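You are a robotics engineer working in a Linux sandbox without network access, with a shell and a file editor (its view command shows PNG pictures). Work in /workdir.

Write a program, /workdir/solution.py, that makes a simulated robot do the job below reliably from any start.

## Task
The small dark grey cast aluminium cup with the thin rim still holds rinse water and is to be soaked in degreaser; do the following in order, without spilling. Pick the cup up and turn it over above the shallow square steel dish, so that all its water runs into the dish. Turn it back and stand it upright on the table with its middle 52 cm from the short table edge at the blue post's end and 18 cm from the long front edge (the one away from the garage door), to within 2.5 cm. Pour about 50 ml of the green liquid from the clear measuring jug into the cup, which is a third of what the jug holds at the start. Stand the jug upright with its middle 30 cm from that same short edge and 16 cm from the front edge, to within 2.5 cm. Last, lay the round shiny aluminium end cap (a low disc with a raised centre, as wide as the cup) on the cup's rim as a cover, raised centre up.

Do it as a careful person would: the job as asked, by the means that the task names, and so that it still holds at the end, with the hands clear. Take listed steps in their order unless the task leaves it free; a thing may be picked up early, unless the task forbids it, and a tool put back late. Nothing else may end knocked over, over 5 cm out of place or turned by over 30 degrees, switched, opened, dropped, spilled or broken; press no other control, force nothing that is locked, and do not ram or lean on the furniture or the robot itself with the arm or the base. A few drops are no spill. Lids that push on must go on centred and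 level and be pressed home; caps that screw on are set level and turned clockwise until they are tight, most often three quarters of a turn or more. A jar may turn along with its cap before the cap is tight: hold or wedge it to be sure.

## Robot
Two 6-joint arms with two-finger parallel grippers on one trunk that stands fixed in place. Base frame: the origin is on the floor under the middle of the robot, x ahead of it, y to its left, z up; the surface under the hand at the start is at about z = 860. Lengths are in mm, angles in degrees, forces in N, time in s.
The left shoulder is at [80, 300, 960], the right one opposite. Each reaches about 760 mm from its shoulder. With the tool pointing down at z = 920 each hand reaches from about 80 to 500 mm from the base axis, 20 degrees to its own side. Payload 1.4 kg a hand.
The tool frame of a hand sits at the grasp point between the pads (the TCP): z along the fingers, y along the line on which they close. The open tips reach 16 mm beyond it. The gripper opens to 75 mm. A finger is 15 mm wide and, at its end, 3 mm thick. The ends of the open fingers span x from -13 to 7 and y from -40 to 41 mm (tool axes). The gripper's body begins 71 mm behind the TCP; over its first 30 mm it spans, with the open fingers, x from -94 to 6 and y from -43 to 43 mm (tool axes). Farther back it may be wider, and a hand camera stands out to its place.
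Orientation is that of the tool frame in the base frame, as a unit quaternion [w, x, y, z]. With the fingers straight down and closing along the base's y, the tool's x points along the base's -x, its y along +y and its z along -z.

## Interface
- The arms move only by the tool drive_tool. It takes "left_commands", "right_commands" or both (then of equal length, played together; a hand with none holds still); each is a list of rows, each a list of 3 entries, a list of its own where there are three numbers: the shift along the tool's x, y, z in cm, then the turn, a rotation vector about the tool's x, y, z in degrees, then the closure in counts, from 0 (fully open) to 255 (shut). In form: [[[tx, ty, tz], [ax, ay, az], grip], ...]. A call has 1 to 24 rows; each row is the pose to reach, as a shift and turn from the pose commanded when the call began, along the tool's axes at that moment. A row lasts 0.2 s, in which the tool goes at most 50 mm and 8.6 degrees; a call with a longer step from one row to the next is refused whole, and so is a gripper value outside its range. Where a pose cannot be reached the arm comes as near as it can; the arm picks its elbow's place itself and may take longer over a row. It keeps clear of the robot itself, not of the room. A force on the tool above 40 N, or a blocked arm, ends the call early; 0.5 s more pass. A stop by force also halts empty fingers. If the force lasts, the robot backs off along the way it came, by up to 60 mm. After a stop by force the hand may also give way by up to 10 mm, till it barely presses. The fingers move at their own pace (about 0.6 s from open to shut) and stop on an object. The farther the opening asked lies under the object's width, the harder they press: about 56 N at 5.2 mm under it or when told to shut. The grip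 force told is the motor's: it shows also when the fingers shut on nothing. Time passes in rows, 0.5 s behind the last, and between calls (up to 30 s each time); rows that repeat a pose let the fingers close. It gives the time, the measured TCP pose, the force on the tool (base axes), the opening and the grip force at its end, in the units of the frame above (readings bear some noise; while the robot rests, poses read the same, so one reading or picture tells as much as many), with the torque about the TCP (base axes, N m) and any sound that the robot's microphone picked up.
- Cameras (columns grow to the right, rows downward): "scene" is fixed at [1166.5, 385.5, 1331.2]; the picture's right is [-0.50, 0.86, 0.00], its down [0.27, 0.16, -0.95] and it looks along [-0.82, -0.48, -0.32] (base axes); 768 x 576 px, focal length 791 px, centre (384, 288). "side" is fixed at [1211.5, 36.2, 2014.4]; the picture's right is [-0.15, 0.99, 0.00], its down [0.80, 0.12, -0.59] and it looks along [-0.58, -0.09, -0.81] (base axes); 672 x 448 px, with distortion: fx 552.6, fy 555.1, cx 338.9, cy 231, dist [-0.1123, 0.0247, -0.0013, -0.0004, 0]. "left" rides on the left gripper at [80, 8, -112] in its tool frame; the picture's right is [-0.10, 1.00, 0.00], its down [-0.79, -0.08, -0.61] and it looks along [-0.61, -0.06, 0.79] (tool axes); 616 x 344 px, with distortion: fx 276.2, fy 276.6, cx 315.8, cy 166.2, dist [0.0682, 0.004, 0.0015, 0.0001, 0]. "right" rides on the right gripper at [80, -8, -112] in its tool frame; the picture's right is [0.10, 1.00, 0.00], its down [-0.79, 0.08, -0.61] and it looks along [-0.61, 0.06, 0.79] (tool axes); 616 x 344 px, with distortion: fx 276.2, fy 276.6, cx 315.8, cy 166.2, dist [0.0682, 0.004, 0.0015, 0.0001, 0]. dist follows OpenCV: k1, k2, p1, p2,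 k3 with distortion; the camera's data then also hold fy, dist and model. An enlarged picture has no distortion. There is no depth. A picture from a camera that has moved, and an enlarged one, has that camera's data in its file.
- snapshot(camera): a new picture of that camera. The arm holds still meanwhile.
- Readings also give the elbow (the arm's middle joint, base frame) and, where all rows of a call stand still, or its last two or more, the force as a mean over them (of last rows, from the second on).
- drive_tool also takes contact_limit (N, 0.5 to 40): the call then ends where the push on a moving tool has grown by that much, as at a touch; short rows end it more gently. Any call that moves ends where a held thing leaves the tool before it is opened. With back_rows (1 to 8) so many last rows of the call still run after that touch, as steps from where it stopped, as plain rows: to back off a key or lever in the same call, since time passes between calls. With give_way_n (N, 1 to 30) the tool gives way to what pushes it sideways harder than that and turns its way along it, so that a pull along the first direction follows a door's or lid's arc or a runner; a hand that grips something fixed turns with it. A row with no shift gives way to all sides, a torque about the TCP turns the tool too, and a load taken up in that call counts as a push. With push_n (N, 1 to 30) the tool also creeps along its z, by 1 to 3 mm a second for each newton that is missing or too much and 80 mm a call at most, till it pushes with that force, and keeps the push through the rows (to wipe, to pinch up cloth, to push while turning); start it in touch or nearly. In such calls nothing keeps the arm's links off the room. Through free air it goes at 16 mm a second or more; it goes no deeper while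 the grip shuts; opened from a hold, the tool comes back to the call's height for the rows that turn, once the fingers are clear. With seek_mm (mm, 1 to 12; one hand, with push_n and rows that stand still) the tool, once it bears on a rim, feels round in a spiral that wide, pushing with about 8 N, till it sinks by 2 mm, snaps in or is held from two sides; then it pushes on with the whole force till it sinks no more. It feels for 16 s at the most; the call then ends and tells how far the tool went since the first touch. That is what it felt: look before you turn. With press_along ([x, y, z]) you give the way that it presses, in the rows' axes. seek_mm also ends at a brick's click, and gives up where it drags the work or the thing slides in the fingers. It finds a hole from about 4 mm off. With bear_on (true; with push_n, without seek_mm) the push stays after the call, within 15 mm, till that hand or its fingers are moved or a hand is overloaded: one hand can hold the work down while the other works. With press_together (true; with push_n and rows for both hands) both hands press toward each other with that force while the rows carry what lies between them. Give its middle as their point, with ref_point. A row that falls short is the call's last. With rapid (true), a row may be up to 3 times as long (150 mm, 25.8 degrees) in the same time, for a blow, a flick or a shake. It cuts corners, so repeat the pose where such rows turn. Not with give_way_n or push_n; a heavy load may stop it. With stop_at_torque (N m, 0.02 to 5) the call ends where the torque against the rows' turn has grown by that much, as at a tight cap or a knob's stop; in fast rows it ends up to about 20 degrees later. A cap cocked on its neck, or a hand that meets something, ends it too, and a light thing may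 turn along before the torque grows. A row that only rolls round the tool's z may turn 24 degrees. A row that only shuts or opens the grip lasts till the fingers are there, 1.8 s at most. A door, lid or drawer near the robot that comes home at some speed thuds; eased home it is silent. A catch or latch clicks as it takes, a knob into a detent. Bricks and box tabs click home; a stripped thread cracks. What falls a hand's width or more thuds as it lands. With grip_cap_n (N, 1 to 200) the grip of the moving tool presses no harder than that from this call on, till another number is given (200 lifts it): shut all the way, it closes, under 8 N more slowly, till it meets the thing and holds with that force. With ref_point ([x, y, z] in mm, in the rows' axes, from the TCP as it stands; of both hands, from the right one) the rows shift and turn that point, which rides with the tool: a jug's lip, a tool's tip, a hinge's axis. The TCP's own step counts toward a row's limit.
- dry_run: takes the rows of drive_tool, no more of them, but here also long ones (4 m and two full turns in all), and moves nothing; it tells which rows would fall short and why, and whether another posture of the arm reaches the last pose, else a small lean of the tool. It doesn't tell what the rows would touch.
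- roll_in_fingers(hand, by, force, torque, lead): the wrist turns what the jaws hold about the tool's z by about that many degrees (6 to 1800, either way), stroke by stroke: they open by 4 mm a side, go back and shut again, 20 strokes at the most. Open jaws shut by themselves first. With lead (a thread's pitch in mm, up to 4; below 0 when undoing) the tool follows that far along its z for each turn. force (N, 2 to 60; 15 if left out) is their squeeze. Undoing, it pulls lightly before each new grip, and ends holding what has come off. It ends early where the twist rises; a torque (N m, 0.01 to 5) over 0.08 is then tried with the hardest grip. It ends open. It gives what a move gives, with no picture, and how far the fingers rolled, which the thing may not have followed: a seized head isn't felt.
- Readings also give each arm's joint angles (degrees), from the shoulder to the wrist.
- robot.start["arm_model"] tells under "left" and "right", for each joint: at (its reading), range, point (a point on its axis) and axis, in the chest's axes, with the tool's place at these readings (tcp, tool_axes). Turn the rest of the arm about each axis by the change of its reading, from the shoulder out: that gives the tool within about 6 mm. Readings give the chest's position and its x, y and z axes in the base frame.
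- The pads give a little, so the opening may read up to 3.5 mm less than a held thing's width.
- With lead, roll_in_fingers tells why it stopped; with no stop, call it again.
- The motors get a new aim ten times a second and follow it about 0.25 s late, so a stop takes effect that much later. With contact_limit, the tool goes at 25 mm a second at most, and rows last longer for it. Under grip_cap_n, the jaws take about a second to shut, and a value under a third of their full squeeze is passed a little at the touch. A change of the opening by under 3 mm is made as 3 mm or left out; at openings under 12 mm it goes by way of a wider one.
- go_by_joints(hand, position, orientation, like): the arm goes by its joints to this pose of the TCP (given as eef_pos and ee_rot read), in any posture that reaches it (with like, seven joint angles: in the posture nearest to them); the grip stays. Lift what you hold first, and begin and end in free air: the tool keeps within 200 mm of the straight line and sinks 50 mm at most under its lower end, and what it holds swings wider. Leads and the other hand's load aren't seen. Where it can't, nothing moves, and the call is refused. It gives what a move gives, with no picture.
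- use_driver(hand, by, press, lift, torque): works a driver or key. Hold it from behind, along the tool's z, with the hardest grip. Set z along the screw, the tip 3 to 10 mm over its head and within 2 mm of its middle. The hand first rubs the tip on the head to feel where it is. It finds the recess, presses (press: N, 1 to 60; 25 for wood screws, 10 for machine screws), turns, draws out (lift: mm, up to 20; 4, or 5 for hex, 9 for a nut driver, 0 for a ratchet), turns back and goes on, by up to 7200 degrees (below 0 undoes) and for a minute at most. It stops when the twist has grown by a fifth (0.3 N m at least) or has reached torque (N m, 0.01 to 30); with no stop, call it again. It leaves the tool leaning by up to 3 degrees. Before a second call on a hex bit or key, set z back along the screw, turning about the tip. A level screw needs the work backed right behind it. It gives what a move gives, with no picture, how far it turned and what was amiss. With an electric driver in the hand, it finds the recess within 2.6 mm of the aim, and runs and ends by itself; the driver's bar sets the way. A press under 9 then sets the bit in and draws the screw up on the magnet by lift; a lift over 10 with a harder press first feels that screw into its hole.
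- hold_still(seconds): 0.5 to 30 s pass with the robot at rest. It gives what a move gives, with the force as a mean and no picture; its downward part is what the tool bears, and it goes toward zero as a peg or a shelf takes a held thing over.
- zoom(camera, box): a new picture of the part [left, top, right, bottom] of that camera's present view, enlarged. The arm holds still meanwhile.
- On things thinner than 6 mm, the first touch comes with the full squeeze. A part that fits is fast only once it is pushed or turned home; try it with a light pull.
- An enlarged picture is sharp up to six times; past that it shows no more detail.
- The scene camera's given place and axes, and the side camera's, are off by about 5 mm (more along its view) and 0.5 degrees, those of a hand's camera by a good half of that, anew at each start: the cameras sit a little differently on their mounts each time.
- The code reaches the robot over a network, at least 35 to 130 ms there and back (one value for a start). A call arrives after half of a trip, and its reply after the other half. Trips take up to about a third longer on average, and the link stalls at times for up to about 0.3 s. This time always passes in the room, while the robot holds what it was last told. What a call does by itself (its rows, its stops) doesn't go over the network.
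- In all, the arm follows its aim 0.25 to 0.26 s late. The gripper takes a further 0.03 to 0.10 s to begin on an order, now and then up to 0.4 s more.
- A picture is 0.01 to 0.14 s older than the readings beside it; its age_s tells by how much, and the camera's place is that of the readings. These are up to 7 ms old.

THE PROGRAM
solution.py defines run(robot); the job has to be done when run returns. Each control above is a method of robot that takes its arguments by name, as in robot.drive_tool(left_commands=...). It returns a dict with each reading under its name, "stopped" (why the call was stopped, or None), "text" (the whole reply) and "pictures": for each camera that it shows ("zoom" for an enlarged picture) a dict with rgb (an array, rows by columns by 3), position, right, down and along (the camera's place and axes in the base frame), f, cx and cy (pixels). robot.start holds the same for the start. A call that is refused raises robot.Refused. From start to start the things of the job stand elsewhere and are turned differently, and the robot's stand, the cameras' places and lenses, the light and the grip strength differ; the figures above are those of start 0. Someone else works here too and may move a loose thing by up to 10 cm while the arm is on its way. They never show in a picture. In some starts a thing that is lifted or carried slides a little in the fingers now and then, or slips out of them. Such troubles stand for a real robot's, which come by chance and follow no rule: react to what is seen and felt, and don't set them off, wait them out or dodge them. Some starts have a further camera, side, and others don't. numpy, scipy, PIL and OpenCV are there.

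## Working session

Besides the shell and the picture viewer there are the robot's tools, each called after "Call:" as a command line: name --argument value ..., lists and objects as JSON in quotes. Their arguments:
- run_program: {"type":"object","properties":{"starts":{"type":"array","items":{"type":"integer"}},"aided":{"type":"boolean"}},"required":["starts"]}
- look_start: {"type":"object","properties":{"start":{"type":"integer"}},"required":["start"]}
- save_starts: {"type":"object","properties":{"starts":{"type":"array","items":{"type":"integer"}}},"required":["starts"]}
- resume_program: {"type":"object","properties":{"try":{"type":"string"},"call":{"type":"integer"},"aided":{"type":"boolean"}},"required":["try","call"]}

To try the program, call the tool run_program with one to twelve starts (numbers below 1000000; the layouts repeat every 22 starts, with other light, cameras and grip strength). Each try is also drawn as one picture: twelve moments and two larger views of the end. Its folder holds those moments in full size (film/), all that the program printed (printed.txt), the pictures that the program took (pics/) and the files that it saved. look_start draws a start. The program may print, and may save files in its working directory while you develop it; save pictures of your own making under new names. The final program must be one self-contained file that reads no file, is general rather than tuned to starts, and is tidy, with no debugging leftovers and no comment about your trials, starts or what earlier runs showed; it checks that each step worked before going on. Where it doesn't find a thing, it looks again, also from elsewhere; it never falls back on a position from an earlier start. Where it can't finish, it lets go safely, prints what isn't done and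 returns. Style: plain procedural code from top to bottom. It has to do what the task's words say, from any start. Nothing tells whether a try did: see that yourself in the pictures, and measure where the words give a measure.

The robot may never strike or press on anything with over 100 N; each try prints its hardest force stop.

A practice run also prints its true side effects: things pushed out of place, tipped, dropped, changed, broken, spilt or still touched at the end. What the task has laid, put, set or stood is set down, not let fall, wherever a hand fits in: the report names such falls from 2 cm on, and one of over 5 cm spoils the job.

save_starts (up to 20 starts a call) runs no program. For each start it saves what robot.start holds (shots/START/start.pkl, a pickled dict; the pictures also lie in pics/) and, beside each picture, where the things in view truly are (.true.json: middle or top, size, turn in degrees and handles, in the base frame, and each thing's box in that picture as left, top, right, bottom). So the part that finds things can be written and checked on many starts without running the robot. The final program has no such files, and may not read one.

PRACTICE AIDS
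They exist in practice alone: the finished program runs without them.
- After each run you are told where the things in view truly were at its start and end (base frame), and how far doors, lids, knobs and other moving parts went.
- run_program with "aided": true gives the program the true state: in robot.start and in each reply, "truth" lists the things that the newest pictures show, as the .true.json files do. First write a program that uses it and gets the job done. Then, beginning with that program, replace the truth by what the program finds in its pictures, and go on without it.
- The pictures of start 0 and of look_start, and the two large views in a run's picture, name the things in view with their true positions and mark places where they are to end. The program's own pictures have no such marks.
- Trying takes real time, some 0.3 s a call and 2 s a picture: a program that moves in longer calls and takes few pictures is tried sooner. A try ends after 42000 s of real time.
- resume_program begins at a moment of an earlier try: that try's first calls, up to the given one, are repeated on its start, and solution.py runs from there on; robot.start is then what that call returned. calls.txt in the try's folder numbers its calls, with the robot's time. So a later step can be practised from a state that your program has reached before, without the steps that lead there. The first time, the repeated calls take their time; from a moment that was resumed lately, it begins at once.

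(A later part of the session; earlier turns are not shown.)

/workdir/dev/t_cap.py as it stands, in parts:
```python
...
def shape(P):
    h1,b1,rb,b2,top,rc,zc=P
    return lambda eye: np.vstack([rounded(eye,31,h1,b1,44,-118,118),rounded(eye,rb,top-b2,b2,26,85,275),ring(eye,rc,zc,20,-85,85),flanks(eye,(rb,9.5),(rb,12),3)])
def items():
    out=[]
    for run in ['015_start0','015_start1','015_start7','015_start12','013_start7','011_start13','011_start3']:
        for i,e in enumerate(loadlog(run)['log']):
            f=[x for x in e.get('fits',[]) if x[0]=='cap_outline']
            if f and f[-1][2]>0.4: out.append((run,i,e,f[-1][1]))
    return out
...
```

Call:
run_program --starts '[136,137,138,139,140,141,142,143,144,145,146,147]'

```text
start 136: the program ran to its end; ended at 406 s after 262 calls; force stops 0; side effects: none; picture: runs/042_start136/film.png
truly, at the start (base frame, mm): cast filter bowl middle [504.0, -13.0, 888.0], turned -24.0 degrees; square weighing dish middle [498.0, -253.0, 866.0], turned 97.0 degrees; table front strip top [475.0, -220.0, 860.0], turned -90.0 degrees; measuring jug middle [599.0, 336.0, 932.0], turned -90.0 degrees; round bearing end cap middle [590.0, -50.0, 868.0], turned -90.0 degrees; steel spur gear middle [675.0, -355.0, 874.0], turned -90.0 degrees; set-screw shaft collar middle [650.0, -430.0, 867.0], turned -90.0 degrees; dark v-belt sheave middle [754.0, 352.0, 872.0], turned -90.0 degrees; tin with rust-guard oil middle [665.0, -545.0, 882.0], turned -90.0 degrees; scrubbing brush middle [765.0, -365.0, 877.0], turned -8.0 degrees; bearing inner ring middle [771.0, 213.0, 892.0], turned to 0.0 degrees (shut 0.0, open 360.0); black pillow block bearing middle [773.0, 213.0, 893.0], turned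 -90.0 degrees; split coupling cover middle [760.0, 476.0, 892.0], turned -90.0 degrees; polished stepped shaft middle [822.0, 327.0, 873.0], turned -90.0 degrees
truly, at the end (base frame, mm): cast filter bowl middle [523.0, 50.0, 888.0], turned -16.0 degrees; square weighing dish middle [498.0, -253.0, 866.0], turned 97.0 degrees; table front strip top [475.0, -220.0, 860.0], turned -90.0 degrees; measuring jug middle [507.0, 268.0, 932.0], turned -91.0 degrees; round bearing end cap middle [522.0, 49.0, 923.0], turned -78.0 degrees; set-screw shaft collar middle [650.0, -430.0, 867.0], turned -90.0 degrees; steel spur gear middle [675.0, -355.0, 874.0], turned -90.0 degrees
truly, parts that move: bearing inner ring turns from 0 (shut) to 360 (open) degrees: 0 at the start, 0 to 0 on the way, 0 at the end; long puller jaw turns from -4 (shut) to 45 (open) degrees: -0 at the start, -0 to -0 on the way, -0 at the end; short puller jaw turns from -4 (shut) to 45 (open) degrees: -0 at the start, -0 to -0 on the way, -0 at the end; puller forcing screw turns from 0 (shut) to 6912 (open) degrees: 1440 at the start, 1440 to 1440 on the way, 1440 at the end
Done. The cup holds about 44 ml.

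start 137: the program ran to its end; ended at 701 s after 433 calls; force stops 0; side effects: none; picture: runs/042_start137/film.png
truly, at the start (base frame, mm): cast filter bowl middle [489.0, -40.0, 888.0], turned 76.0 degrees; square weighing dish middle [477.0, -182.0, 866.0], turned -62.0 degrees; table front strip top [525.0, -270.0, 860.0], turned -90.0 degrees; measuring jug middle [536.0, 221.0, 932.0], turned -90.0 degrees; round bearing end cap middle [621.0, -154.0, 868.0], turned -6.0 degrees; steel spur gear middle [725.0, -405.0, 874.0], turned -90.0 degrees; set-screw shaft collar middle [700.0, -480.0, 867.0], turned -90.0 degrees; tin with rust-guard oil middle [715.0, -595.0, 882.0], turned -90.0 degrees; scrubbing brush middle [815.0, -415.0, 877.0], turned -8.0 degrees
truly, at the end (base frame, mm): cast filter bowl middle [571.0, 1.0, 888.0], turned 75.0 degrees; square weighing dish middle [477.0, -182.0, 866.0], turned -62.0 degrees; table front strip top [525.0, -270.0, 860.0], turned -90.0 degrees; measuring jug middle [559.0, 217.0, 932.0], turned -89.0 degrees; round bearing end cap middle [569.0, -1.0, 923.0], turned 10.0 degrees
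truly, parts that move: bearing inner ring turns from 0 (shut) to 360 (open) degrees: 0 at the start, 0 to 0 on the way, 0 at the end; long puller jaw turns from -4 (shut) to 45 (open) degrees: -0 at the start, -0 to -0 on the way, -0 at the end; short puller jaw turns from -4 (shut) to 45 (open) degrees: -0 at the start, -0 to -0 on the way, -0 at the end
Trouble: the jug does not sit well in the fingers.
Done. The cup holds about 50 ml.

start 138: the program ran to its end; ended at 439 s after 267 calls; force stops 0; side effects: none; picture: runs/042_start138/film.png
truly, at the start (base frame, mm): cast filter bowl middle [577.0, -20.0, 888.0], turned 37.0 degrees; square weighing dish middle [542.0, -175.0, 866.0], turned 97.0 degrees; table front strip top [575.0, -220.0, 860.0], turned -90.0 degrees; measuring jug middle [680.0, 357.0, 932.0], turned -90.0 degrees; round bearing end cap middle [690.0, -50.0, 868.0], turned -90.0 degrees; set-screw shaft collar middle [750.0, -430.0, 867.0], turned -90.0 degrees; steel spur gear middle [775.0, -355.0, 874.0], turned -90.0 degrees; tin with rust-guard oil middle [765.0, -545.0, 882.0], turned -90.0 degrees
truly, at the end (base frame, mm): cast filter bowl middle [623.0, 52.0, 888.0], turned 41.0 degrees; square weighing dish middle [542.0, -175.0, 866.0], turned 97.0 degrees; table front strip top [575.0, -220.0, 860.0], turned -90.0 degrees; measuring jug middle [604.0, 257.0, 932.0], turned -91.0 degrees; round bearing end cap middle [623.0, 50.0, 923.0], turned -74.0 degrees
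truly, parts that move: bearing inner ring turns from 0 (shut) to 360 (open) degrees: 0 at the start, 0 to 0 on the way, 0 at the end; grease gun nozzle slides from 0 (shut) to 14 (open) mm: -0 at the start, -0 to -0 on the way, -0 at the end; long puller jaw turns from -4 (shut) to 45 (open) degrees: -0 at the start, -0 to -0 on the way, -0 at the end; short puller jaw turns from -4 (shut) to 45 (open) degrees: -0 at the start, -0 to -0 on the way, -0 at the end; puller forcing screw turns from 0 (shut) to 6912 (open) degrees: 1440 at the start, 1440 to 1440 on the way, 1440 at the end
Done. The cup holds about 50 ml.

start 139: the program ran to its end; ended at 412 s after 271 calls; force stops 0; side effects: none; picture: runs/042_start139/film.png
truly, at the start (base frame, mm): cast filter bowl middle [609.0, 66.0, 888.0], turned -143.0 degrees; square weighing dish middle [478.0, -164.0, 866.0], turned -53.0 degrees; table front strip top [525.0, -220.0, 860.0], turned -90.0 degrees; measuring jug middle [533.0, 315.0, 932.0], turned -90.0 degrees; round bearing end cap middle [640.0, -50.0, 868.0], turned -90.0 degrees; set-screw shaft collar middle [700.0, -430.0, 867.0], turned -90.0 degrees; steel spur gear middle [725.0, -355.0, 874.0], turned -90.0 degrees; tin with rust-guard oil middle [715.0, -545.0, 882.0], turned -90.0 degrees; scrubbing brush middle [815.0, -365.0, 877.0], turned -8.0 degrees; push-type grease gun middle [822.0, -455.0, 879.0], turned 2.0 degrees
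truly, at the end (base frame, mm): cast filter bowl middle [574.0, 47.0, 888.0], turned -142.0 degrees; square weighing dish middle [478.0, -164.0, 866.0], turned -53.0 degrees; table front strip top [525.0, -220.0, 860.0], turned -90.0 degrees; measuring jug middle [561.0, 264.0, 932.0], turned -79.0 degrees; round bearing end cap middle [574.0, 48.0, 923.0], turned -80.0 degrees
truly, parts that move: bearing inner ring turns from 0 (shut) to 360 (open) degrees: 0 at the start, 0 to 0 on the way, 0 at the end; short puller jaw turns from -4 (shut) to 45 (open) degrees: -0 at the start, -0 to -0 on the way, -0 at the end; long puller jaw turns from -4 (shut) to 45 (open) degrees: -0 at the start, -0 to -0 on the way, -0 at the end
Done. The cup holds about 50 ml.

start 140: the program ran to its end; ended at 486 s after 319 calls; force stops 0; side effects: none; picture: runs/042_start140/film.png
truly, at the start (base frame, mm): cast filter bowl middle [457.0, 35.0, 888.0], turned 84.0 degrees; square weighing dish middle [501.0, -220.0, 866.0], turned 9.0 degrees; table front strip top [475.0, -270.0, 860.0], turned -90.0 degrees; measuring jug middle [404.0, 188.0, 932.0], turned -90.0 degrees; round bearing end cap middle [590.0, -100.0, 868.0], turned -90.0 degrees; dark v-belt sheave middle [754.0, 302.0, 872.0], turned -90.0 degrees; split coupling cover middle [760.0, 426.0, 892.0], turned -90.0 degrees; steel spur gear middle [675.0, -405.0, 874.0], turned -90.0 degrees; bearing inner ring middle [771.0, 163.0, 892.0], turned to 0.0 degrees (shut 0.0, open 360.0); black pillow block bearing middle [773.0, 163.0, 893.0], turned -90.0 degrees; set-screw shaft collar middle [650.0, -480.0, 867.0], turned -90.0 degrees; polished stepped shaft middle [822.0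, 277.0, 873.0], turned -90.0 degrees; scrubbing brush middle [765.0, -415.0, 877.0], turned -8.0 degrees; tin with rust-guard oil middle [665.0, -595.0, 882.0], turned -90.0 degrees; push-type grease gun middle [772.0, -505.0, 879.0], turned 2.0 degrees
truly, at the end (base frame, mm): cast filter bowl middle [520.0, -4.0, 888.0], turned 81.0 degrees; square weighing dish middle [501.0, -220.0, 866.0], turned 9.0 degrees; table front strip top [475.0, -270.0, 860.0], turned -90.0 degrees; measuring jug middle [507.0, 213.0, 932.0], turned -90.0 degrees; round bearing end cap middle [520.0, -3.0, 923.0], turned -77.0 degrees; set-screw shaft collar middle [650.0, -480.0, 867.0], turned -90.0 degrees
truly, parts that move: bearing inner ring turns from 0 (shut) to 360 (open) degrees: 0 at the start, 0 to 0 on the way, 0 at the end; long puller jaw turns from -4 (shut) to 45 (open) degrees: -0 at the start, -0 to -0 on the way, -0 at the end
Done. The cup holds about 47 ml.

start 141: the program ran to its end; ended at 428 s after 267 calls; force stops 0; side effects: none; picture: runs/042_start141/film.png
truly, at the start (base frame, mm): cast filter bowl middle [549.0, -31.0, 888.0], turned -72.0 degrees; square weighing dish middle [567.0, -396.0, 866.0], turned -175.0 degrees; table front strip top [525.0, -320.0, 860.0], turned -90.0 degrees; measuring jug middle [593.0, 151.0, 932.0], turned -90.0 degrees; round bearing end cap middle [640.0, -150.0, 868.0], turned -90.0 degrees; steel spur gear middle [725.0, -455.0, 874.0], turned -90.0 degrees; set-screw shaft collar middle [700.0, -530.0, 867.0], turned -90.0 degrees; dark v-belt sheave middle [804.0, 252.0, 872.0], turned -90.0 degrees; split coupling cover middle [810.0, 376.0, 892.0], turned -90.0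 degrees
truly, at the end (base frame, mm): cast filter bowl middle [576.0, -47.0, 888.0], turned -77.0 degrees; square weighing dish middle [567.0, -396.0, 866.0], turned -175.0 degrees; table front strip top [525.0, -320.0, 860.0], turned -90.0 degrees; measuring jug middle [551.0, 169.0, 932.0], turned -89.0 degrees; round bearing end cap middle [574.0, -48.0, 923.0], turned -78.0 degrees
truly, parts that move: bearing inner ring turns from 0 (shut) to 360 (open) degrees: 0 at the start, 0 to 0 on the way, 0 at the end; grease gun nozzle slides from 0 (shut) to 14 (open) mm: -0 at the start, -0 to -0 on the way, -0 at the end; long puller jaw turns from -4 (shut) to 45 (open) degrees: -0 at the start, -0 to -0 on the way, -0 at the end; short puller jaw turns from -4 (shut) to 45 (open) degrees: -0 at the start, -0 to -0 on the way, -0 at the end
Done. The cup holds about 48 ml.

start 142: the program ran to its end; ended at 428 s after 278 calls; force stops 0; side effects: none; picture: runs/042_start142/film.png
truly, at the start (base frame, mm): cast filter bowl middle [439.0, -52.0, 888.0], turned 16.0 degrees; square weighing dish middle [488.0, -237.0, 866.0], turned -168.0 degrees; table front strip top [525.0, -270.0, 860.0], turned -90.0 degrees; measuring jug middle [497.0, 206.0, 932.0], turned -90.0 degrees; round bearing end cap middle [528.0, -85.0, 868.0], turned -174.0 degrees; steel spur gear middle [725.0, -405.0, 874.0], turned -90.0 degrees; set-screw shaft collar middle [700.0, -480.0, 867.0], turned -90.0 degrees; tin with rust-guard oil middle [715.0, -595.0, 882.0], turned -90.0 degrees; scrubbing brush middle [815.0, -415.0, 877.0], turned -8.0 degrees
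truly, at the end (base frame, mm): cast filter bowl middle [574.0, 3.0, 888.0], turned 13.0 degrees; square weighing dish middle [488.0, -237.0, 866.0], turned -168.0 degrees; table front strip top [525.0, -270.0, 860.0], turned -90.0 degrees; measuring jug middle [555.0, 220.0, 932.0], turned -90.0 degrees; round bearing end cap middle [575.0, 3.0, 923.0], turned -168.0 degrees
truly, parts that move: bearing inner ring turns from 0 (shut) to 360 (open) degrees: 0 at the start, 0 to 0 on the way, 0 at the end; long puller jaw turns from -4 (shut) to 45 (open) degrees: -0 at the start, -0 to -0 on the way, -0 at the end; short puller jaw turns from -4 (shut) to 45 (open) degrees: -0 at the start, -0 to -0 on the way, -0 at the end
Done. The cup holds about 50 ml.

start 143: the program ran to its end; ended at 478 s after 318 calls; force stops 0; side effects: none; picture: runs/042_start143/film.png
truly, at the start (base frame, mm): cast filter bowl middle [477.0, -112.0, 888.0], turned -22.0 degrees; square weighing dish middle [511.0, -373.0, 866.0], turned -173.0 degrees; table front strip top [525.0, -320.0, 860.0], turned -90.0 degrees; measuring jug middle [515.0, 192.0, 932.0], turned -90.0 degrees; round bearing end cap middle [613.0, -164.0, 868.0], turned 81.0 degrees; steel spur gear middle [725.0, -455.0, 874.0], turned -90.0 degrees; set-screw shaft collar middle [700.0, -530.0, 867.0], turned -90.0 degrees; scrubbing brush middle [815.0, -465.0, 877.0], turned -8.0 degrees
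truly, at the end (base frame, mm): cast filter bowl middle [575.0, -54.0, 888.0], turned -72.0 degrees; square weighing dish middle [511.0, -373.0, 866.0], turned -173.0 degrees; table front strip top [525.0, -320.0, 860.0], turned -90.0 degrees; measuring jug middle [554.0, 162.0, 932.0], turned -90.0 degrees; round bearing end cap middle [575.0, -54.0, 923.0], turned 93.0 degrees
truly, parts that move: bearing inner ring turns from 0 (shut) to 360 (open) degrees: 0 at the start, 0 to 0 on the way, 0 at the end; long puller jaw turns from -4 (shut) to 45 (open) degrees: -0 at the start, -0 to -0 on the way, -0 at the end; short puller jaw turns from -4 (shut) to 45 (open) degrees: -0 at the start, -0 to -0 on the way, -0 at the end
Trouble: the right arm stopped: stopped in row 8 (right hand): the held thing left the tool; the commanded pose is now the measured one.
Done. The cup holds about 49 ml.

start 144: the program ran to its end; ended at 449 s after 283 calls; force stops 0; side effects: none; picture: runs/042_start144/film.png
truly, at the start (base frame, mm): cast filter bowl middle [580.0, -12.0, 888.0], turned 36.0 degrees; square weighing dish middle [630.0, -197.0, 866.0], turned 0.0 degrees; table front strip top [575.0, -220.0, 860.0], turned -90.0 degrees; measuring jug middle [683.0, 256.0, 932.0], turned -90.0 degrees; round bearing end cap middle [690.0, -50.0, 868.0], turned -90.0 degrees; set-screw shaft collar middle [750.0, -430.0, 867.0], turned -90.0 degrees; steel spur gear middle [775.0, -355.0, 874.0], turned -90.0 degrees; tin with rust-guard oil middle [765.0, -545.0, 882.0], turned -90.0 degrees
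truly, at the end (base frame, mm): cast filter bowl middle [624.0, 49.0, 888.0], turned 38.0 degrees; square weighing dish middle [630.0, -197.0, 866.0], turned 0.0 degrees; table front strip top [575.0, -220.0, 860.0], turned -90.0 degrees; measuring jug middle [607.0, 265.0, 932.0], turned -89.0 degrees; round bearing end cap middle [624.0, 49.0, 923.0], turned -80.0 degrees
truly, parts that move: bearing inner ring turns from 0 (shut) to 360 (open) degrees: 0 at the start, 0 to 0 on the way, 0 at the end; grease gun nozzle slides from 0 (shut) to 14 (open) mm: -0 at the start, -0 to -0 on the way, -0 at the end; short puller jaw turns from -4 (shut) to 45 (open) degrees: -0 at the start, -0 to -0 on the way, -0 at the end; long puller jaw turns from -4 (shut) to 45 (open) degrees: -0 at the start, -0 to -0 on the way, -0 at the end
Done. The cup holds about 50 ml.

start 145: the program ran to its end; ended at 428 s after 294 calls; force stops 0; side effects: none; picture: runs/042_start145/film.png
truly, at the start (base frame, mm): cast filter bowl middle [498.0, 72.0, 888.0], turned -5.0 degrees; square weighing dish middle [463.0, -155.0, 866.0], turned 43.0 degrees; table front strip top [525.0, -220.0, 860.0], turned -90.0 degrees; measuring jug middle [595.0, 372.0, 932.0], turned -90.0 degrees; round bearing end cap middle [640.0, -50.0, 868.0], turned -90.0 degrees; set-screw shaft collar middle [700.0, -430.0, 867.0], turned -90.0 degrees; steel spur gear middle [725.0, -355.0, 874.0], turned -90.0 degrees; tin with rust-guard oil middle [715.0, -545.0, 882.0], turned -90.0 degrees; scrubbing brush middle [815.0, -365.0, 877.0], turned -8.0 degrees; bearing inner ring middle [821.0, 213.0, 892.0], turned to 0.0 degrees (shut 0.0, open 360.0); black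 pillow block bearing middle [823.0, 213.0, 893.0], turned -90.0 degrees; push-type grease gun middle [822.0, -455.0, 879.0], turned 2.0 degrees
truly, at the end (base frame, mm): cast filter bowl middle [572.0, 47.0, 888.0], turned -11.0 degrees; square weighing dish middle [463.0, -155.0, 866.0], turned 43.0 degrees; table front strip top [525.0, -220.0, 860.0], turned -90.0 degrees; measuring jug middle [553.0, 263.0, 932.0], turned -90.0 degrees; round bearing end cap middle [573.0, 46.0, 923.0], turned -80.0 degrees
truly, parts that move: bearing inner ring turns from 0 (shut) to 360 (open) degrees: 0 at the start, 0 to 0 on the way, 0 at the end; long puller jaw turns from -4 (shut) to 45 (open) degrees: -0 at the start, -0 to -0 on the way, -0 at the end; short puller jaw turns from -4 (shut) to 45 (open) degrees: -0 at the start, -0 to -0 on the way, -0 at the end; puller forcing screw turns from 0 (shut) to 6912 (open) degrees: 1440 at the start, 1440 to 1440 on the way, 1440 at the end
Done. The cup holds about 57 ml.

start 146: the program ran to its end; ended at 497 s after 322 calls; force stops 0; side effects: none; picture: runs/042_start146/film.png
truly, at the start (base frame, mm): cast filter bowl middle [527.0, 61.0, 888.0], turned 14.0 degrees; square weighing dish middle [505.0, -149.0, 866.0], turned -121.0 degrees; table front strip top [575.0, -220.0, 860.0], turned -90.0 degrees; measuring jug middle [561.0, 255.0, 932.0], turned -90.0 degrees; round bearing end cap middle [690.0, -50.0, 868.0], turned -90.0 degrees; set-screw shaft collar middle [750.0, -430.0, 867.0], turned -90.0 degrees; steel spur gear middle [775.0, -355.0, 874.0], turned -90.0 degrees; tin with rust-guard oil middle [765.0, -545.0, 882.0], turned -90.0 degrees
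truly, at the end (base frame, mm): cast filter bowl middle [620.0, 52.0, 888.0], turned 6.0 degrees; square weighing dish middle [505.0, -149.0, 866.0], turned -121.0 degrees; table front strip top [575.0, -220.0, 860.0], turned -90.0 degrees; measuring jug middle [604.0, 259.0, 932.0], turned -89.0 degrees; round bearing end cap middle [622.0, 51.0, 923.0], turned -69.0 degrees
truly, parts that move: bearing inner ring turns from 0 (shut) to 360 (open) degrees: 0 at the start, 0 to 0 on the way, 0 at the end; long puller jaw turns from -4 (shut) to 45 (open) degrees: -0 at the start, -0 to -0 on the way, -0 at the end; short puller jaw turns from -4 (shut) to 45 (open) degrees: -0 at the start, -0 to -0 on the way, -0 at the end
Done. The cup holds about 50 ml.

start 147: the program ran to its end; ended at 410 s after 275 calls; force stops 0; side effects: none; picture: runs/042_start147/film.png
truly, at the start (base frame, mm): cast filter bowl middle [508.0, -45.0, 888.0], turned 52.0 degrees; square weighing dish middle [467.0, -282.0, 866.0], turned -40.0 degrees; table front strip top [525.0, -320.0, 860.0], turned -90.0 degrees; measuring jug middle [641.0, 194.0, 932.0], turned -90.0 degrees; round bearing end cap middle [640.0, -150.0, 868.0], turned -90.0 degrees; dark v-belt sheave middle [804.0, 252.0, 872.0], turned -90.0 degrees; split coupling cover middle [810.0, 376.0, 892.0], turned -90.0 degrees
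truly, at the end (base frame, mm): cast filter bowl middle [579.0, -57.0, 888.0], turned 48.0 degrees; square weighing dish middle [467.0, -282.0, 866.0], turned -40.0 degrees; table front strip top [525.0, -320.0, 860.0], turned -90.0 degrees; measuring jug middle [557.0, 158.0, 932.0], turned -89.0 degrees; round bearing end cap middle [579.0, -57.0, 923.0], turned -80.0 degrees
truly, parts that move: bearing inner ring turns from 0 (shut) to 360 (open) degrees: 0 at the start, 0 to 0 on the way, 0 at the end; short puller jaw turns from -4 (shut) to 45 (open) degrees: -0 at the start, -0 to -0 on the way, -0 at the end; long puller jaw turns from -4 (shut) to 45 (open) degrees: -0 at the start, -0 to -0 on the way, -0 at the end; puller forcing screw turns from 0 (shut) to 6912 (open) degrees: 1440 at the start, 1440 to 1440 on the way, 1440 at the end
Done. The cup holds about 46 ml.
```

```bash
cd /workdir; python - <<'E'
import numpy as np
D={136:((475,-220),(523,50),(507,268),(522,49)),137:((525,-270),(571,1),(559,217),(569,-1)),138:((575,-220),(623,52),(604,257),(623,50)),
139:((525,-220),(574,47),(561,264),(574,48)),140:((475,-270),(520,-4),(507,213),(520,-3)),141:((525,-320),(576,-47),(551,169),(574,-48)),
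142:((525,-270),(574,3),(555,220),(575,3)),143:((525,-320),(575,-54),(554,162),(575,-54)),144:((575,-220),(624,49),(607,265),(624,49)),
145:((525,-220),(572,47),(553,263),(573,46)),146:((575,-220),(620,52),(604,259),(622,51)),147:((525,-320),(579,-57),(557,158),(579,-57))}
for s,(t,c,j,p) in D.items():
    k=np.add(t,[-135,790]); n=np.linalg.norm
    print(s,'cup %.0f jug %.0f cap %.1f'%(n(c-(k+[180,-520])),n(j-(k+[160,-300])),n(np.subtract(p,c))))
E
ls runs/042_start143 runs/042_start143/film; ls runs/042_start143/pics | grep png | tr '\n' ' '; grep -n -i "left the\|stopp" runs/042_start143/calls.txt; cat dev/pics.py
```

```text
136 cup 3 jug 7 cap 1.4
137 cup 1 jug 9 cap 2.8
138 cup 4 jug 14 cap 2.0
139 cup 5 jug 13 cap 1.0
140 cup 4 jug 10 cap 1.0
141 cup 7 jug 1 cap 2.2
142 cup 5 jug 5 cap 1.0
143 cup 6 jug 9 cap 0.0
144 cup 4 jug 9 cap 0.0
145 cup 4 jug 8 cap 1.4
146 cup 2 jug 12 cap 2.2
147 cup 11 jug 14 cap 0.0
runs/042_start143:
calls.txt
film
film.png
pics
printed.txt
solution.py

runs/042_start143/film:
00_0s.png
01_23s.png
02_46s.png
03_74s.png
04_99s.png
05_126s.png
06_164s.png
07_204s.png
08_253s.png
09_326s.png
10_407s.png
11_478s.png
000_left.png 000_right.png 000_scene.png 000_side.png 005_left.png 007_left.png 010_left.png 012_left.png 015_right.png 017_right.png 019_right.png 022_right.png 024_left.png 025_zoom.png 030_right.png 031_zoom.png 034_right.png 035_zoom.png 037_right.png 039_zoom.png 045_right.png 046_zoom.png 053_right.png 054_zoom.png 057_right.png 058_zoom.png 061_right.png 062_zoom.png 066_right.png 067_zoom.png 080_left.png 081_zoom.png 085_right.png 086_zoom.png 089_right.png 090_zoom.png 092_right.png 093_zoom.png 098_right.png 099_zoom.png 102_right.png 103_zoom.png 107_right.png 108_zoom.png 110_right.png 111_zoom.png 116_right.png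 117_zoom.png 123_left.png 124_zoom.png 125_right.png 126_zoom.png 138_right.png 139_zoom.png 153_right.png 154_zoom.png 157_right.png 158_zoom.png 168_right.png 169_zoom.png 172_right.png 173_zoom.png 175_right.png 176_zoom.png 179_right.png 180_zoom.png 182_left.png 183_zoom.png 193_left.png 194_zoom.png 198_left.png 199_zoom.png 214_right.png 215_zoom.png 224_right.png 225_zoom.png 227_right.png 228_zoom.png 233_right.png 234_zoom.png 241_right.png 242_zoom.png 248_right.png 249_zoom.png 254_right.png 255_zoom.png 260_right.png 261_zoom.png 271_right.png 272_zoom.png 277_right.png 278_zoom.png 283_right.png 284_zoom.png 294_left.png 295_zoom.png 299_left.png 300_zoom.png 303_right.png 304_zoom.png 306_right.png 307_zoom.png 309_right.png 310_zoom.png 313_right.png 314_zoom.png 317_right.png 318_zoom.png 324_right.png 325_zoom.png 329_right.png 330_zoom.png 336_right.png 337_zoom.png 339_right.png 340_zoom.png 341_right.png 343_zoom.png 347_left.png 348_zoom.png 349_right.png 350_zoom.png 355_left.png 356_zoom.png 357_right.png 358_zoom.png """pics.py RUN ncols width n... : tile a run's own pictures"""
import sys,glob; sys.path.insert(0,'/workdir/dev')
from off import *
ims=[]
for a in sys.argv[4:]:
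    run,_,a=a.rpartition(':')
    for f in sorted(glob.glob(f'/workdir/runs/{run or sys.argv[1]}/pics/{int(a):03d}_*.png')):
        im=cv2.imread(f)[::-1,::-1,::-1].copy(); cv2.putText(im,f'{run} {a}',(4,18),0,0.6,(255,0,0),2); ims.append(im)
tile(ims,int(sys.argv[2]),'/tmp/a.png',int(sys.argv[3]))
```

View /workdir/runs/042_start143/film.png

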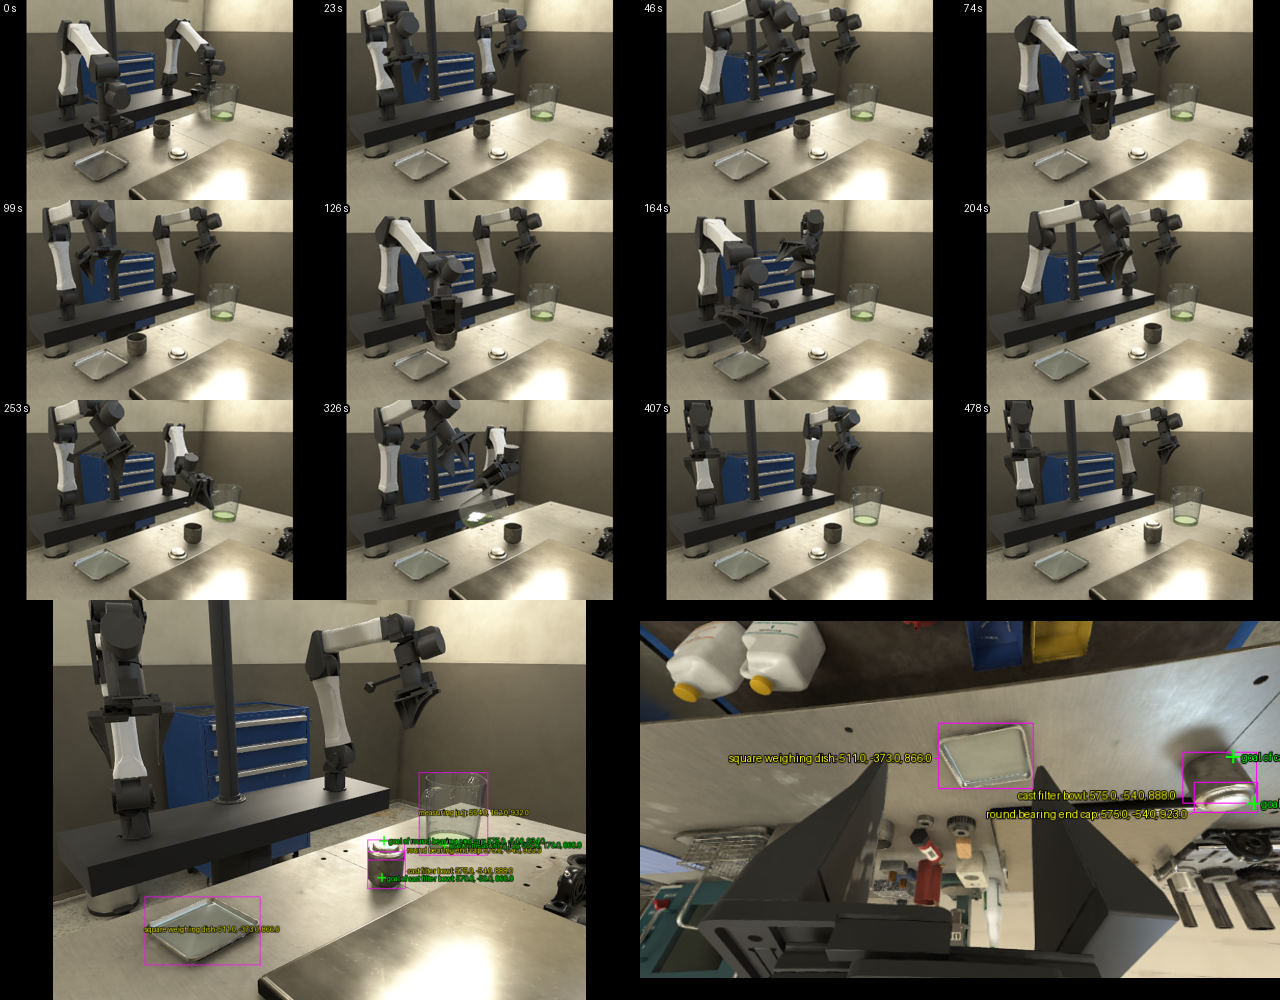

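```bash
cd /workdir/dev; python pics.py 042_start143 4 360 67 89 92 93 99 139 173 278; cp /tmp/a.png /tmp/b.png; python - <<'E'
import cv2,numpy as np,glob
rows=[]
for s in range(136,148):
    f=sorted(glob.glob(f'/workdir/runs/042_start{s}/film/*.png'))[-1]
    im=cv2.imread(f); im=cv2.resize(im,(480,360),interpolation=cv2.INTER_AREA); cv2.putText(im,str(s),(4,20),0,0.7,(0,0,255),2); rows.append(im)
cv2.imwrite('/tmp/c.png',np.vstack([np.hstack(rows[i:i+4]) for i in (0,4,8)]))
E
```

```text
(no output)
```

View /tmp/b.png

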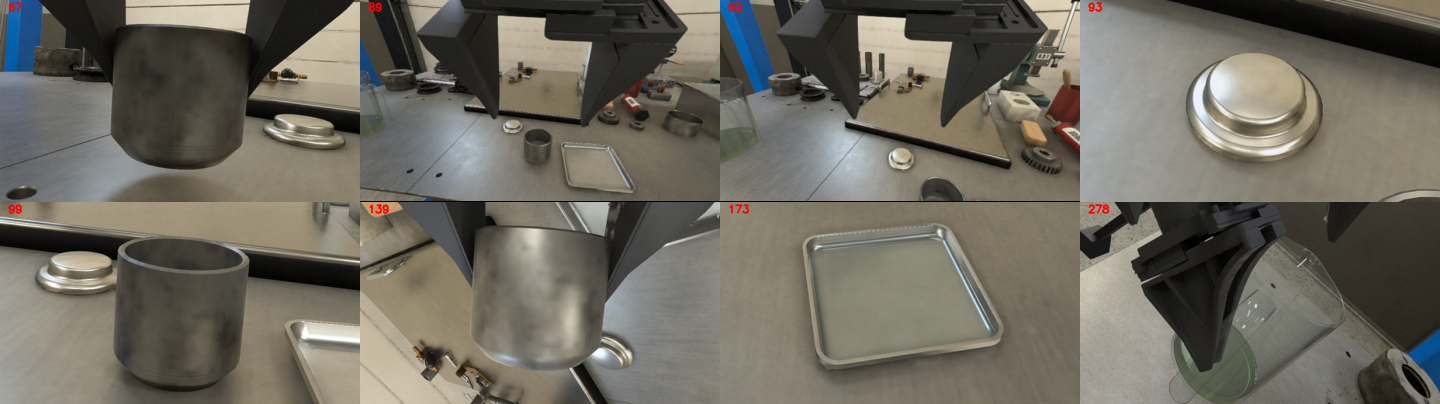

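View /tmp/c.png

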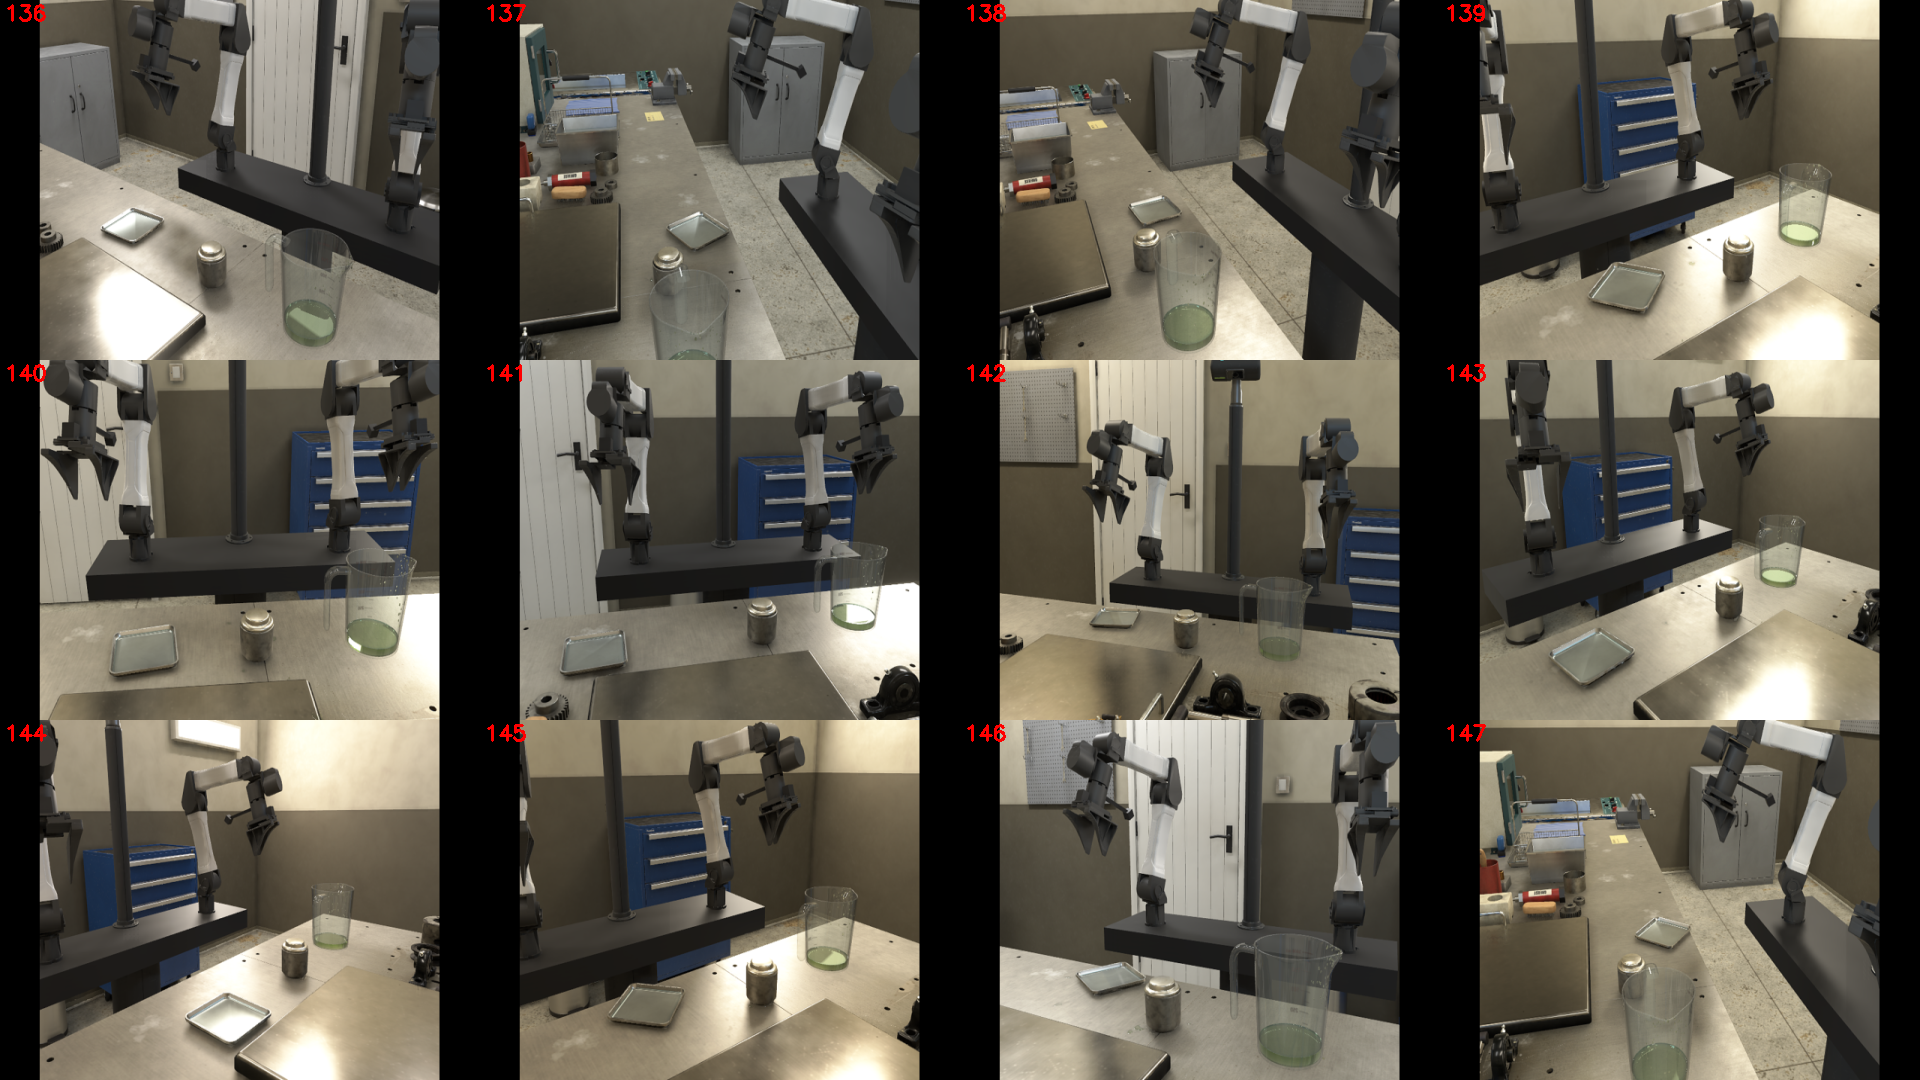

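```bash
cd /workdir/dev; cat > /tmp/lv.py <<'E'
import cv2,numpy as np,glob,sys,json
run=sys.argv[1]; out=[]
for s in map(int,sys.argv[2:]):
    fs=sorted(glob.glob(f'/workdir/runs/{run}_start{s}/pics/*_zoom.png'))
    print(s,len(fs),[f.split('/')[-1][:3] for f in fs[-26:]])
E
python /tmp/lv.py 042 141 146 137 145; ls /workdir/runs/042_start146/pics | grep -c png; cat replay.py
```

```text
141 48 ['171', '174', '181', '190', '193', '199', '204', '216', '222', '228', '240', '244', '248', '251', '255', '260', '266', '269', '274', '281', '285', '287', '293', '295', '301', '303']
146 58 ['238', '245', '249', '253', '260', '271', '277', '283', '294', '298', '303', '306', '309', '314', '320', '323', '329', '336', '339', '341', '347', '349', '352', '354', '360', '362']
137 76 ['339', '343', '350', '359', '364', '367', '374', '388', '394', '401', '412', '416', '420', '423', '426', '433', '439', '446', '451', '456', '460', '462', '469', '471', '477', '479']
145 50 ['201', '209', '214', '217', '221', '235', '241', '246', '258', '262', '266', '269', '273', '279', '283', '288', '293', '301', '304', '306', '315', '317', '322', '324', '330', '332']
128
"""replay.py RUN LOGRUN : run the program on a try's recorded pictures, with an ideal arm"""
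from off import *
import json,glob,copy
def replay(run,start,steps,verbose=True):
    files=[f for f in sorted(glob.glob(f'/workdir/runs/{run}/pics/*.png')) if '/000_' not in f]
    R=dict(start); REC=[]
    def put(h,pose):
        x,y,z,w=Rotation.from_matrix(pose[1]).as_quat(); R.update({h+'_eef_pos':pose[0],h+'_ee_rot':[w,x,y,z],h+'_elbow':skeleton(h,backward(h,pose)[0])[2]})
    class Rb:
        Refused=KeyError
        def pic(s,camera,kind):
            f=files.pop(0); assert kind in f,(f,kind)
            p=json.load(open(f[:-3]+'json')); p['rgb']=cv2.imread(f)[...,::-1].copy(); p['file']=f.split('/')[-1][:3]
            put(camera,compose(camera_pose(p),inverse(arms[camera]['mount']))); return {'pictures':{kind:p}}
        def snapshot(s,camera): return s.pic(camera,camera)
        def zoom(s,camera,box): return s.pic(camera,'zoom')
        def hold_still(s,**k): pass
    Rb.start=start; set_up(Rb()); link['readings']=R
    def fsend(h,poses,**o): put(h,(poses[0][-1],poses[1][-1])); arms[h]['commanded']=(poses[0][-1],poses[1][-1])
    def fgrip(h,w): R[h+'_opening']=w or ((44 if R[h+'_opening']==54 else 61) if h=='right' else 10)
    sol.send=fsend; sol.set_grip=fgrip; sol.settle=lambda h:None; sol.take_up_slack=lambda *a:None
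    def ffit(shot,shape,pose,doubt,*a,**k):
        r=fit(shot,shape,pose,doubt,*a,**k)
        REC.append(dict(shot={a:b for a,b in shot.items() if a!='fields'},shape=shape.__name__,pose=pose,result=r,state=copy.deepcopy(dict(arms=arms,belief=belief,headings=headings,progress=progress,readings={k:v for k,v in R.items() if k!='pictures'}))))
        if verbose and 'jug' in shape.__name__: print(shot['file'],shape.__name__,r[0][0],'heading',round(azimuth_of(r[0][1][:,0]),1),'q %.2f seen %.2f'%r[1:],flush=True)
        return r
    sol.fit=ffit
    try: steps()
    except Trouble as e: print('TROUBLE',e)
    sol.fit=fit
    return REC
if __name__=='__main__':
    start=pickle.load(open(f'/workdir/runs/{sys.argv[2]}/log.pkl','rb'))['start']
    REC=replay(sys.argv[1],start,lambda:(survey(),empty_cup(),stand('cup'),dose()))
    pickle.dump(REC,open('/tmp/rec.pkl','wb'))
```

```bash
cd /workdir/dev; python - <<'E'
import cv2,numpy as np,glob
ims=[]
for s in range(136,148):
    fs=sorted(glob.glob(f'/workdir/runs/042_start{s}/pics/*_zoom.png'))
    best=None
    for f in fs[-24:-8]:
        im=cv2.imread(f).astype(float); h,w=im.shape[:2]
        c=im[int(h*.3):int(h*.7),int(w*.4):int(w*.6)]
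        ims.append((s,f))
import collections
G=collections.defaultdict(list)
for s,f in ims: G[s].append(f)
rows=[]
for s,fs in G.items():
    r=[]
    for f in fs[3:15]:
        im=cv2.resize(cv2.imread(f)[::-1,::-1],(160,90),interpolation=cv2.INTER_AREA).copy(); cv2.putText(im,f"{s}:{f.split('/')[-1][:3]}",(2,12),0,0.4,(0,0,255),1); r.append(im)
    rows.append(np.hstack(r))
cv2.imwrite('/tmp/a.png',np.vstack(rows))
E
```

```text
(no output)
```

View /tmp/a.png

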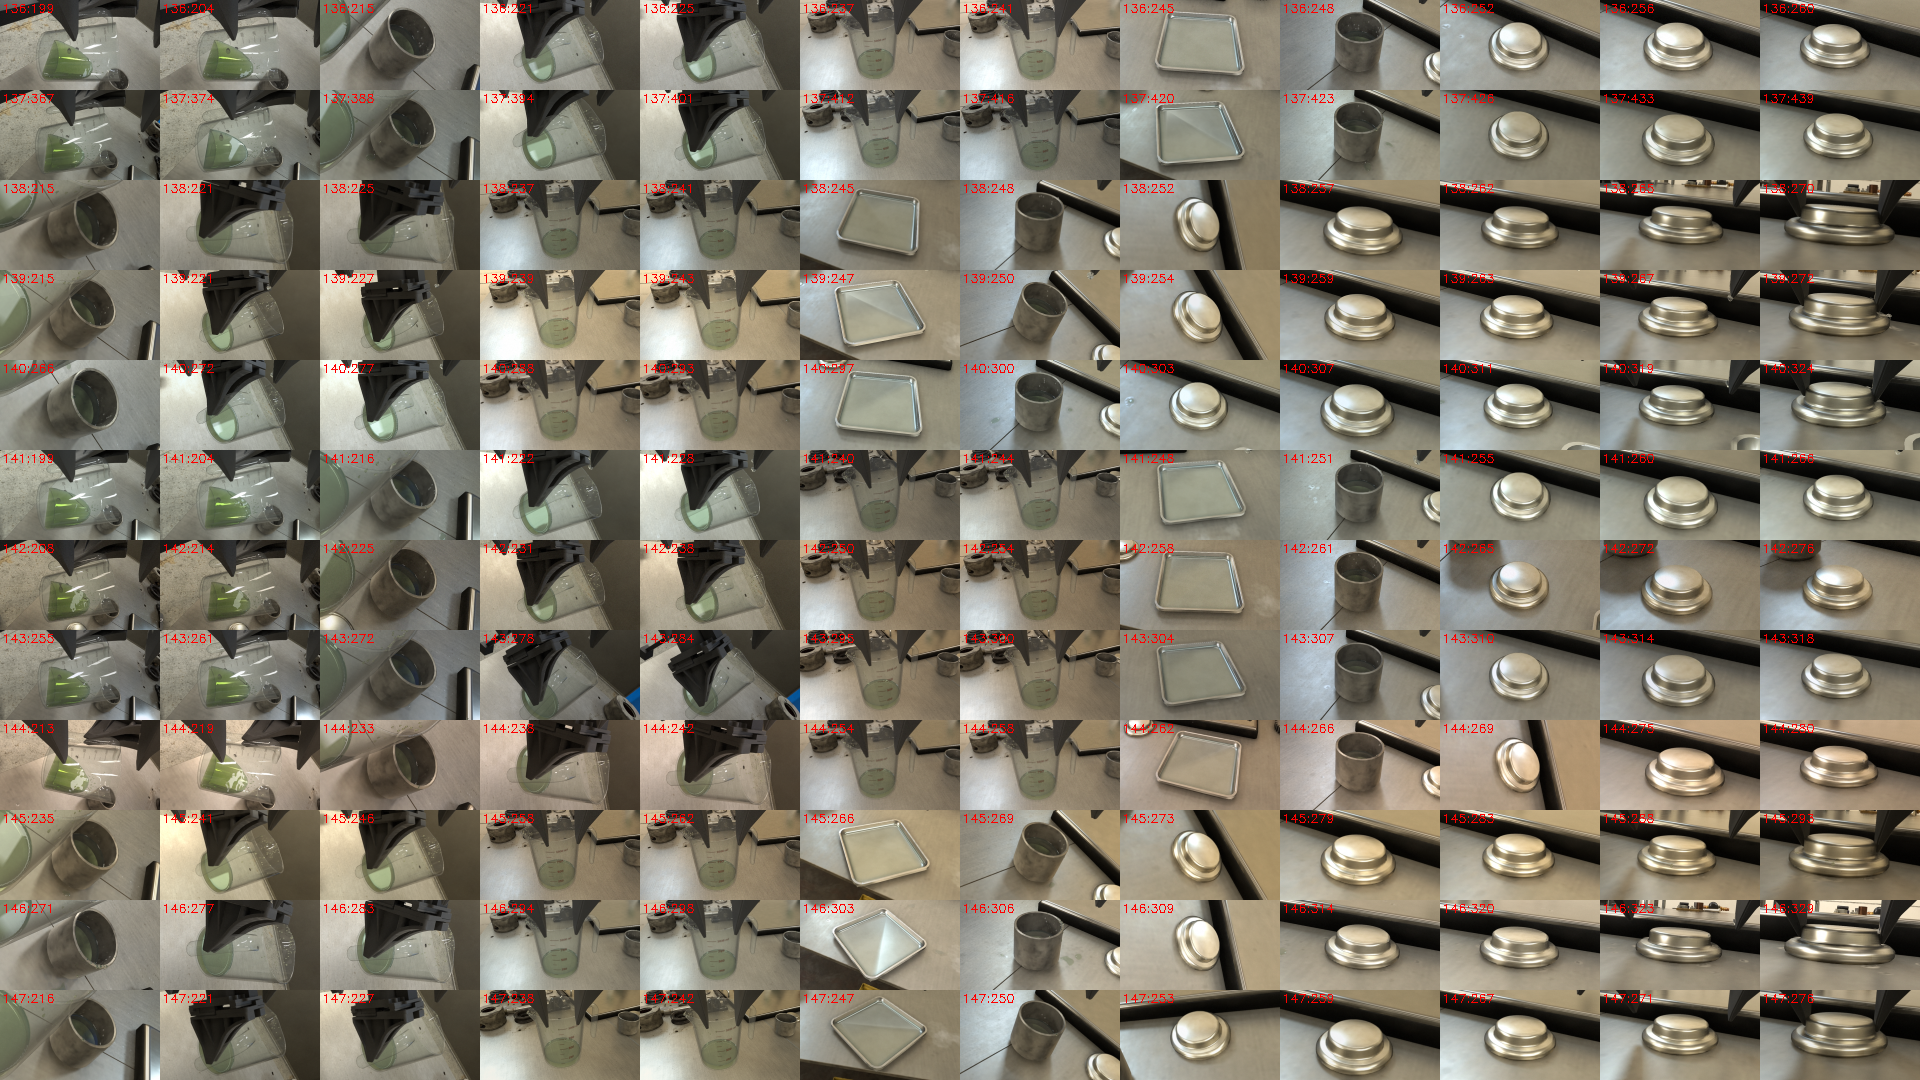

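```bash
cd /workdir/dev; ls ../runs/042_start140/pics/*zoom.png | sed 's/.*\///;s/_zoom.png//' | tr '\n' ' '; echo; ls ../runs/042_start146/pics/*zoom.png | sed 's/.*\///;s/_zoom.png//' | tr '\n' ' '; python pics.py 042_start140 3 620 266 299 300 042_start146:271 042_start146:305 042_start146:323
```

```text
025 031 035 039 045 050 058 062 069 077 079 089 101 107 117 122 125 129 132 143 150 162 175 178 186 190 195 202 207 218 221 226 235 239 246 250 254 266 272 277 288 293 297 300 303 307 311 319 324 329 332 334 340 342 349 351 357 359 
025 031 035 039 045 052 058 061 068 075 077 088 105 112 123 128 131 134 138 147 153 166 176 179 186 195 200 204 209 223 226 229 238 245 249 253 260 271 277 283 294 298 303 306 309 314 320 323 329 336 339 341 347 349 352 354 360 362 
```

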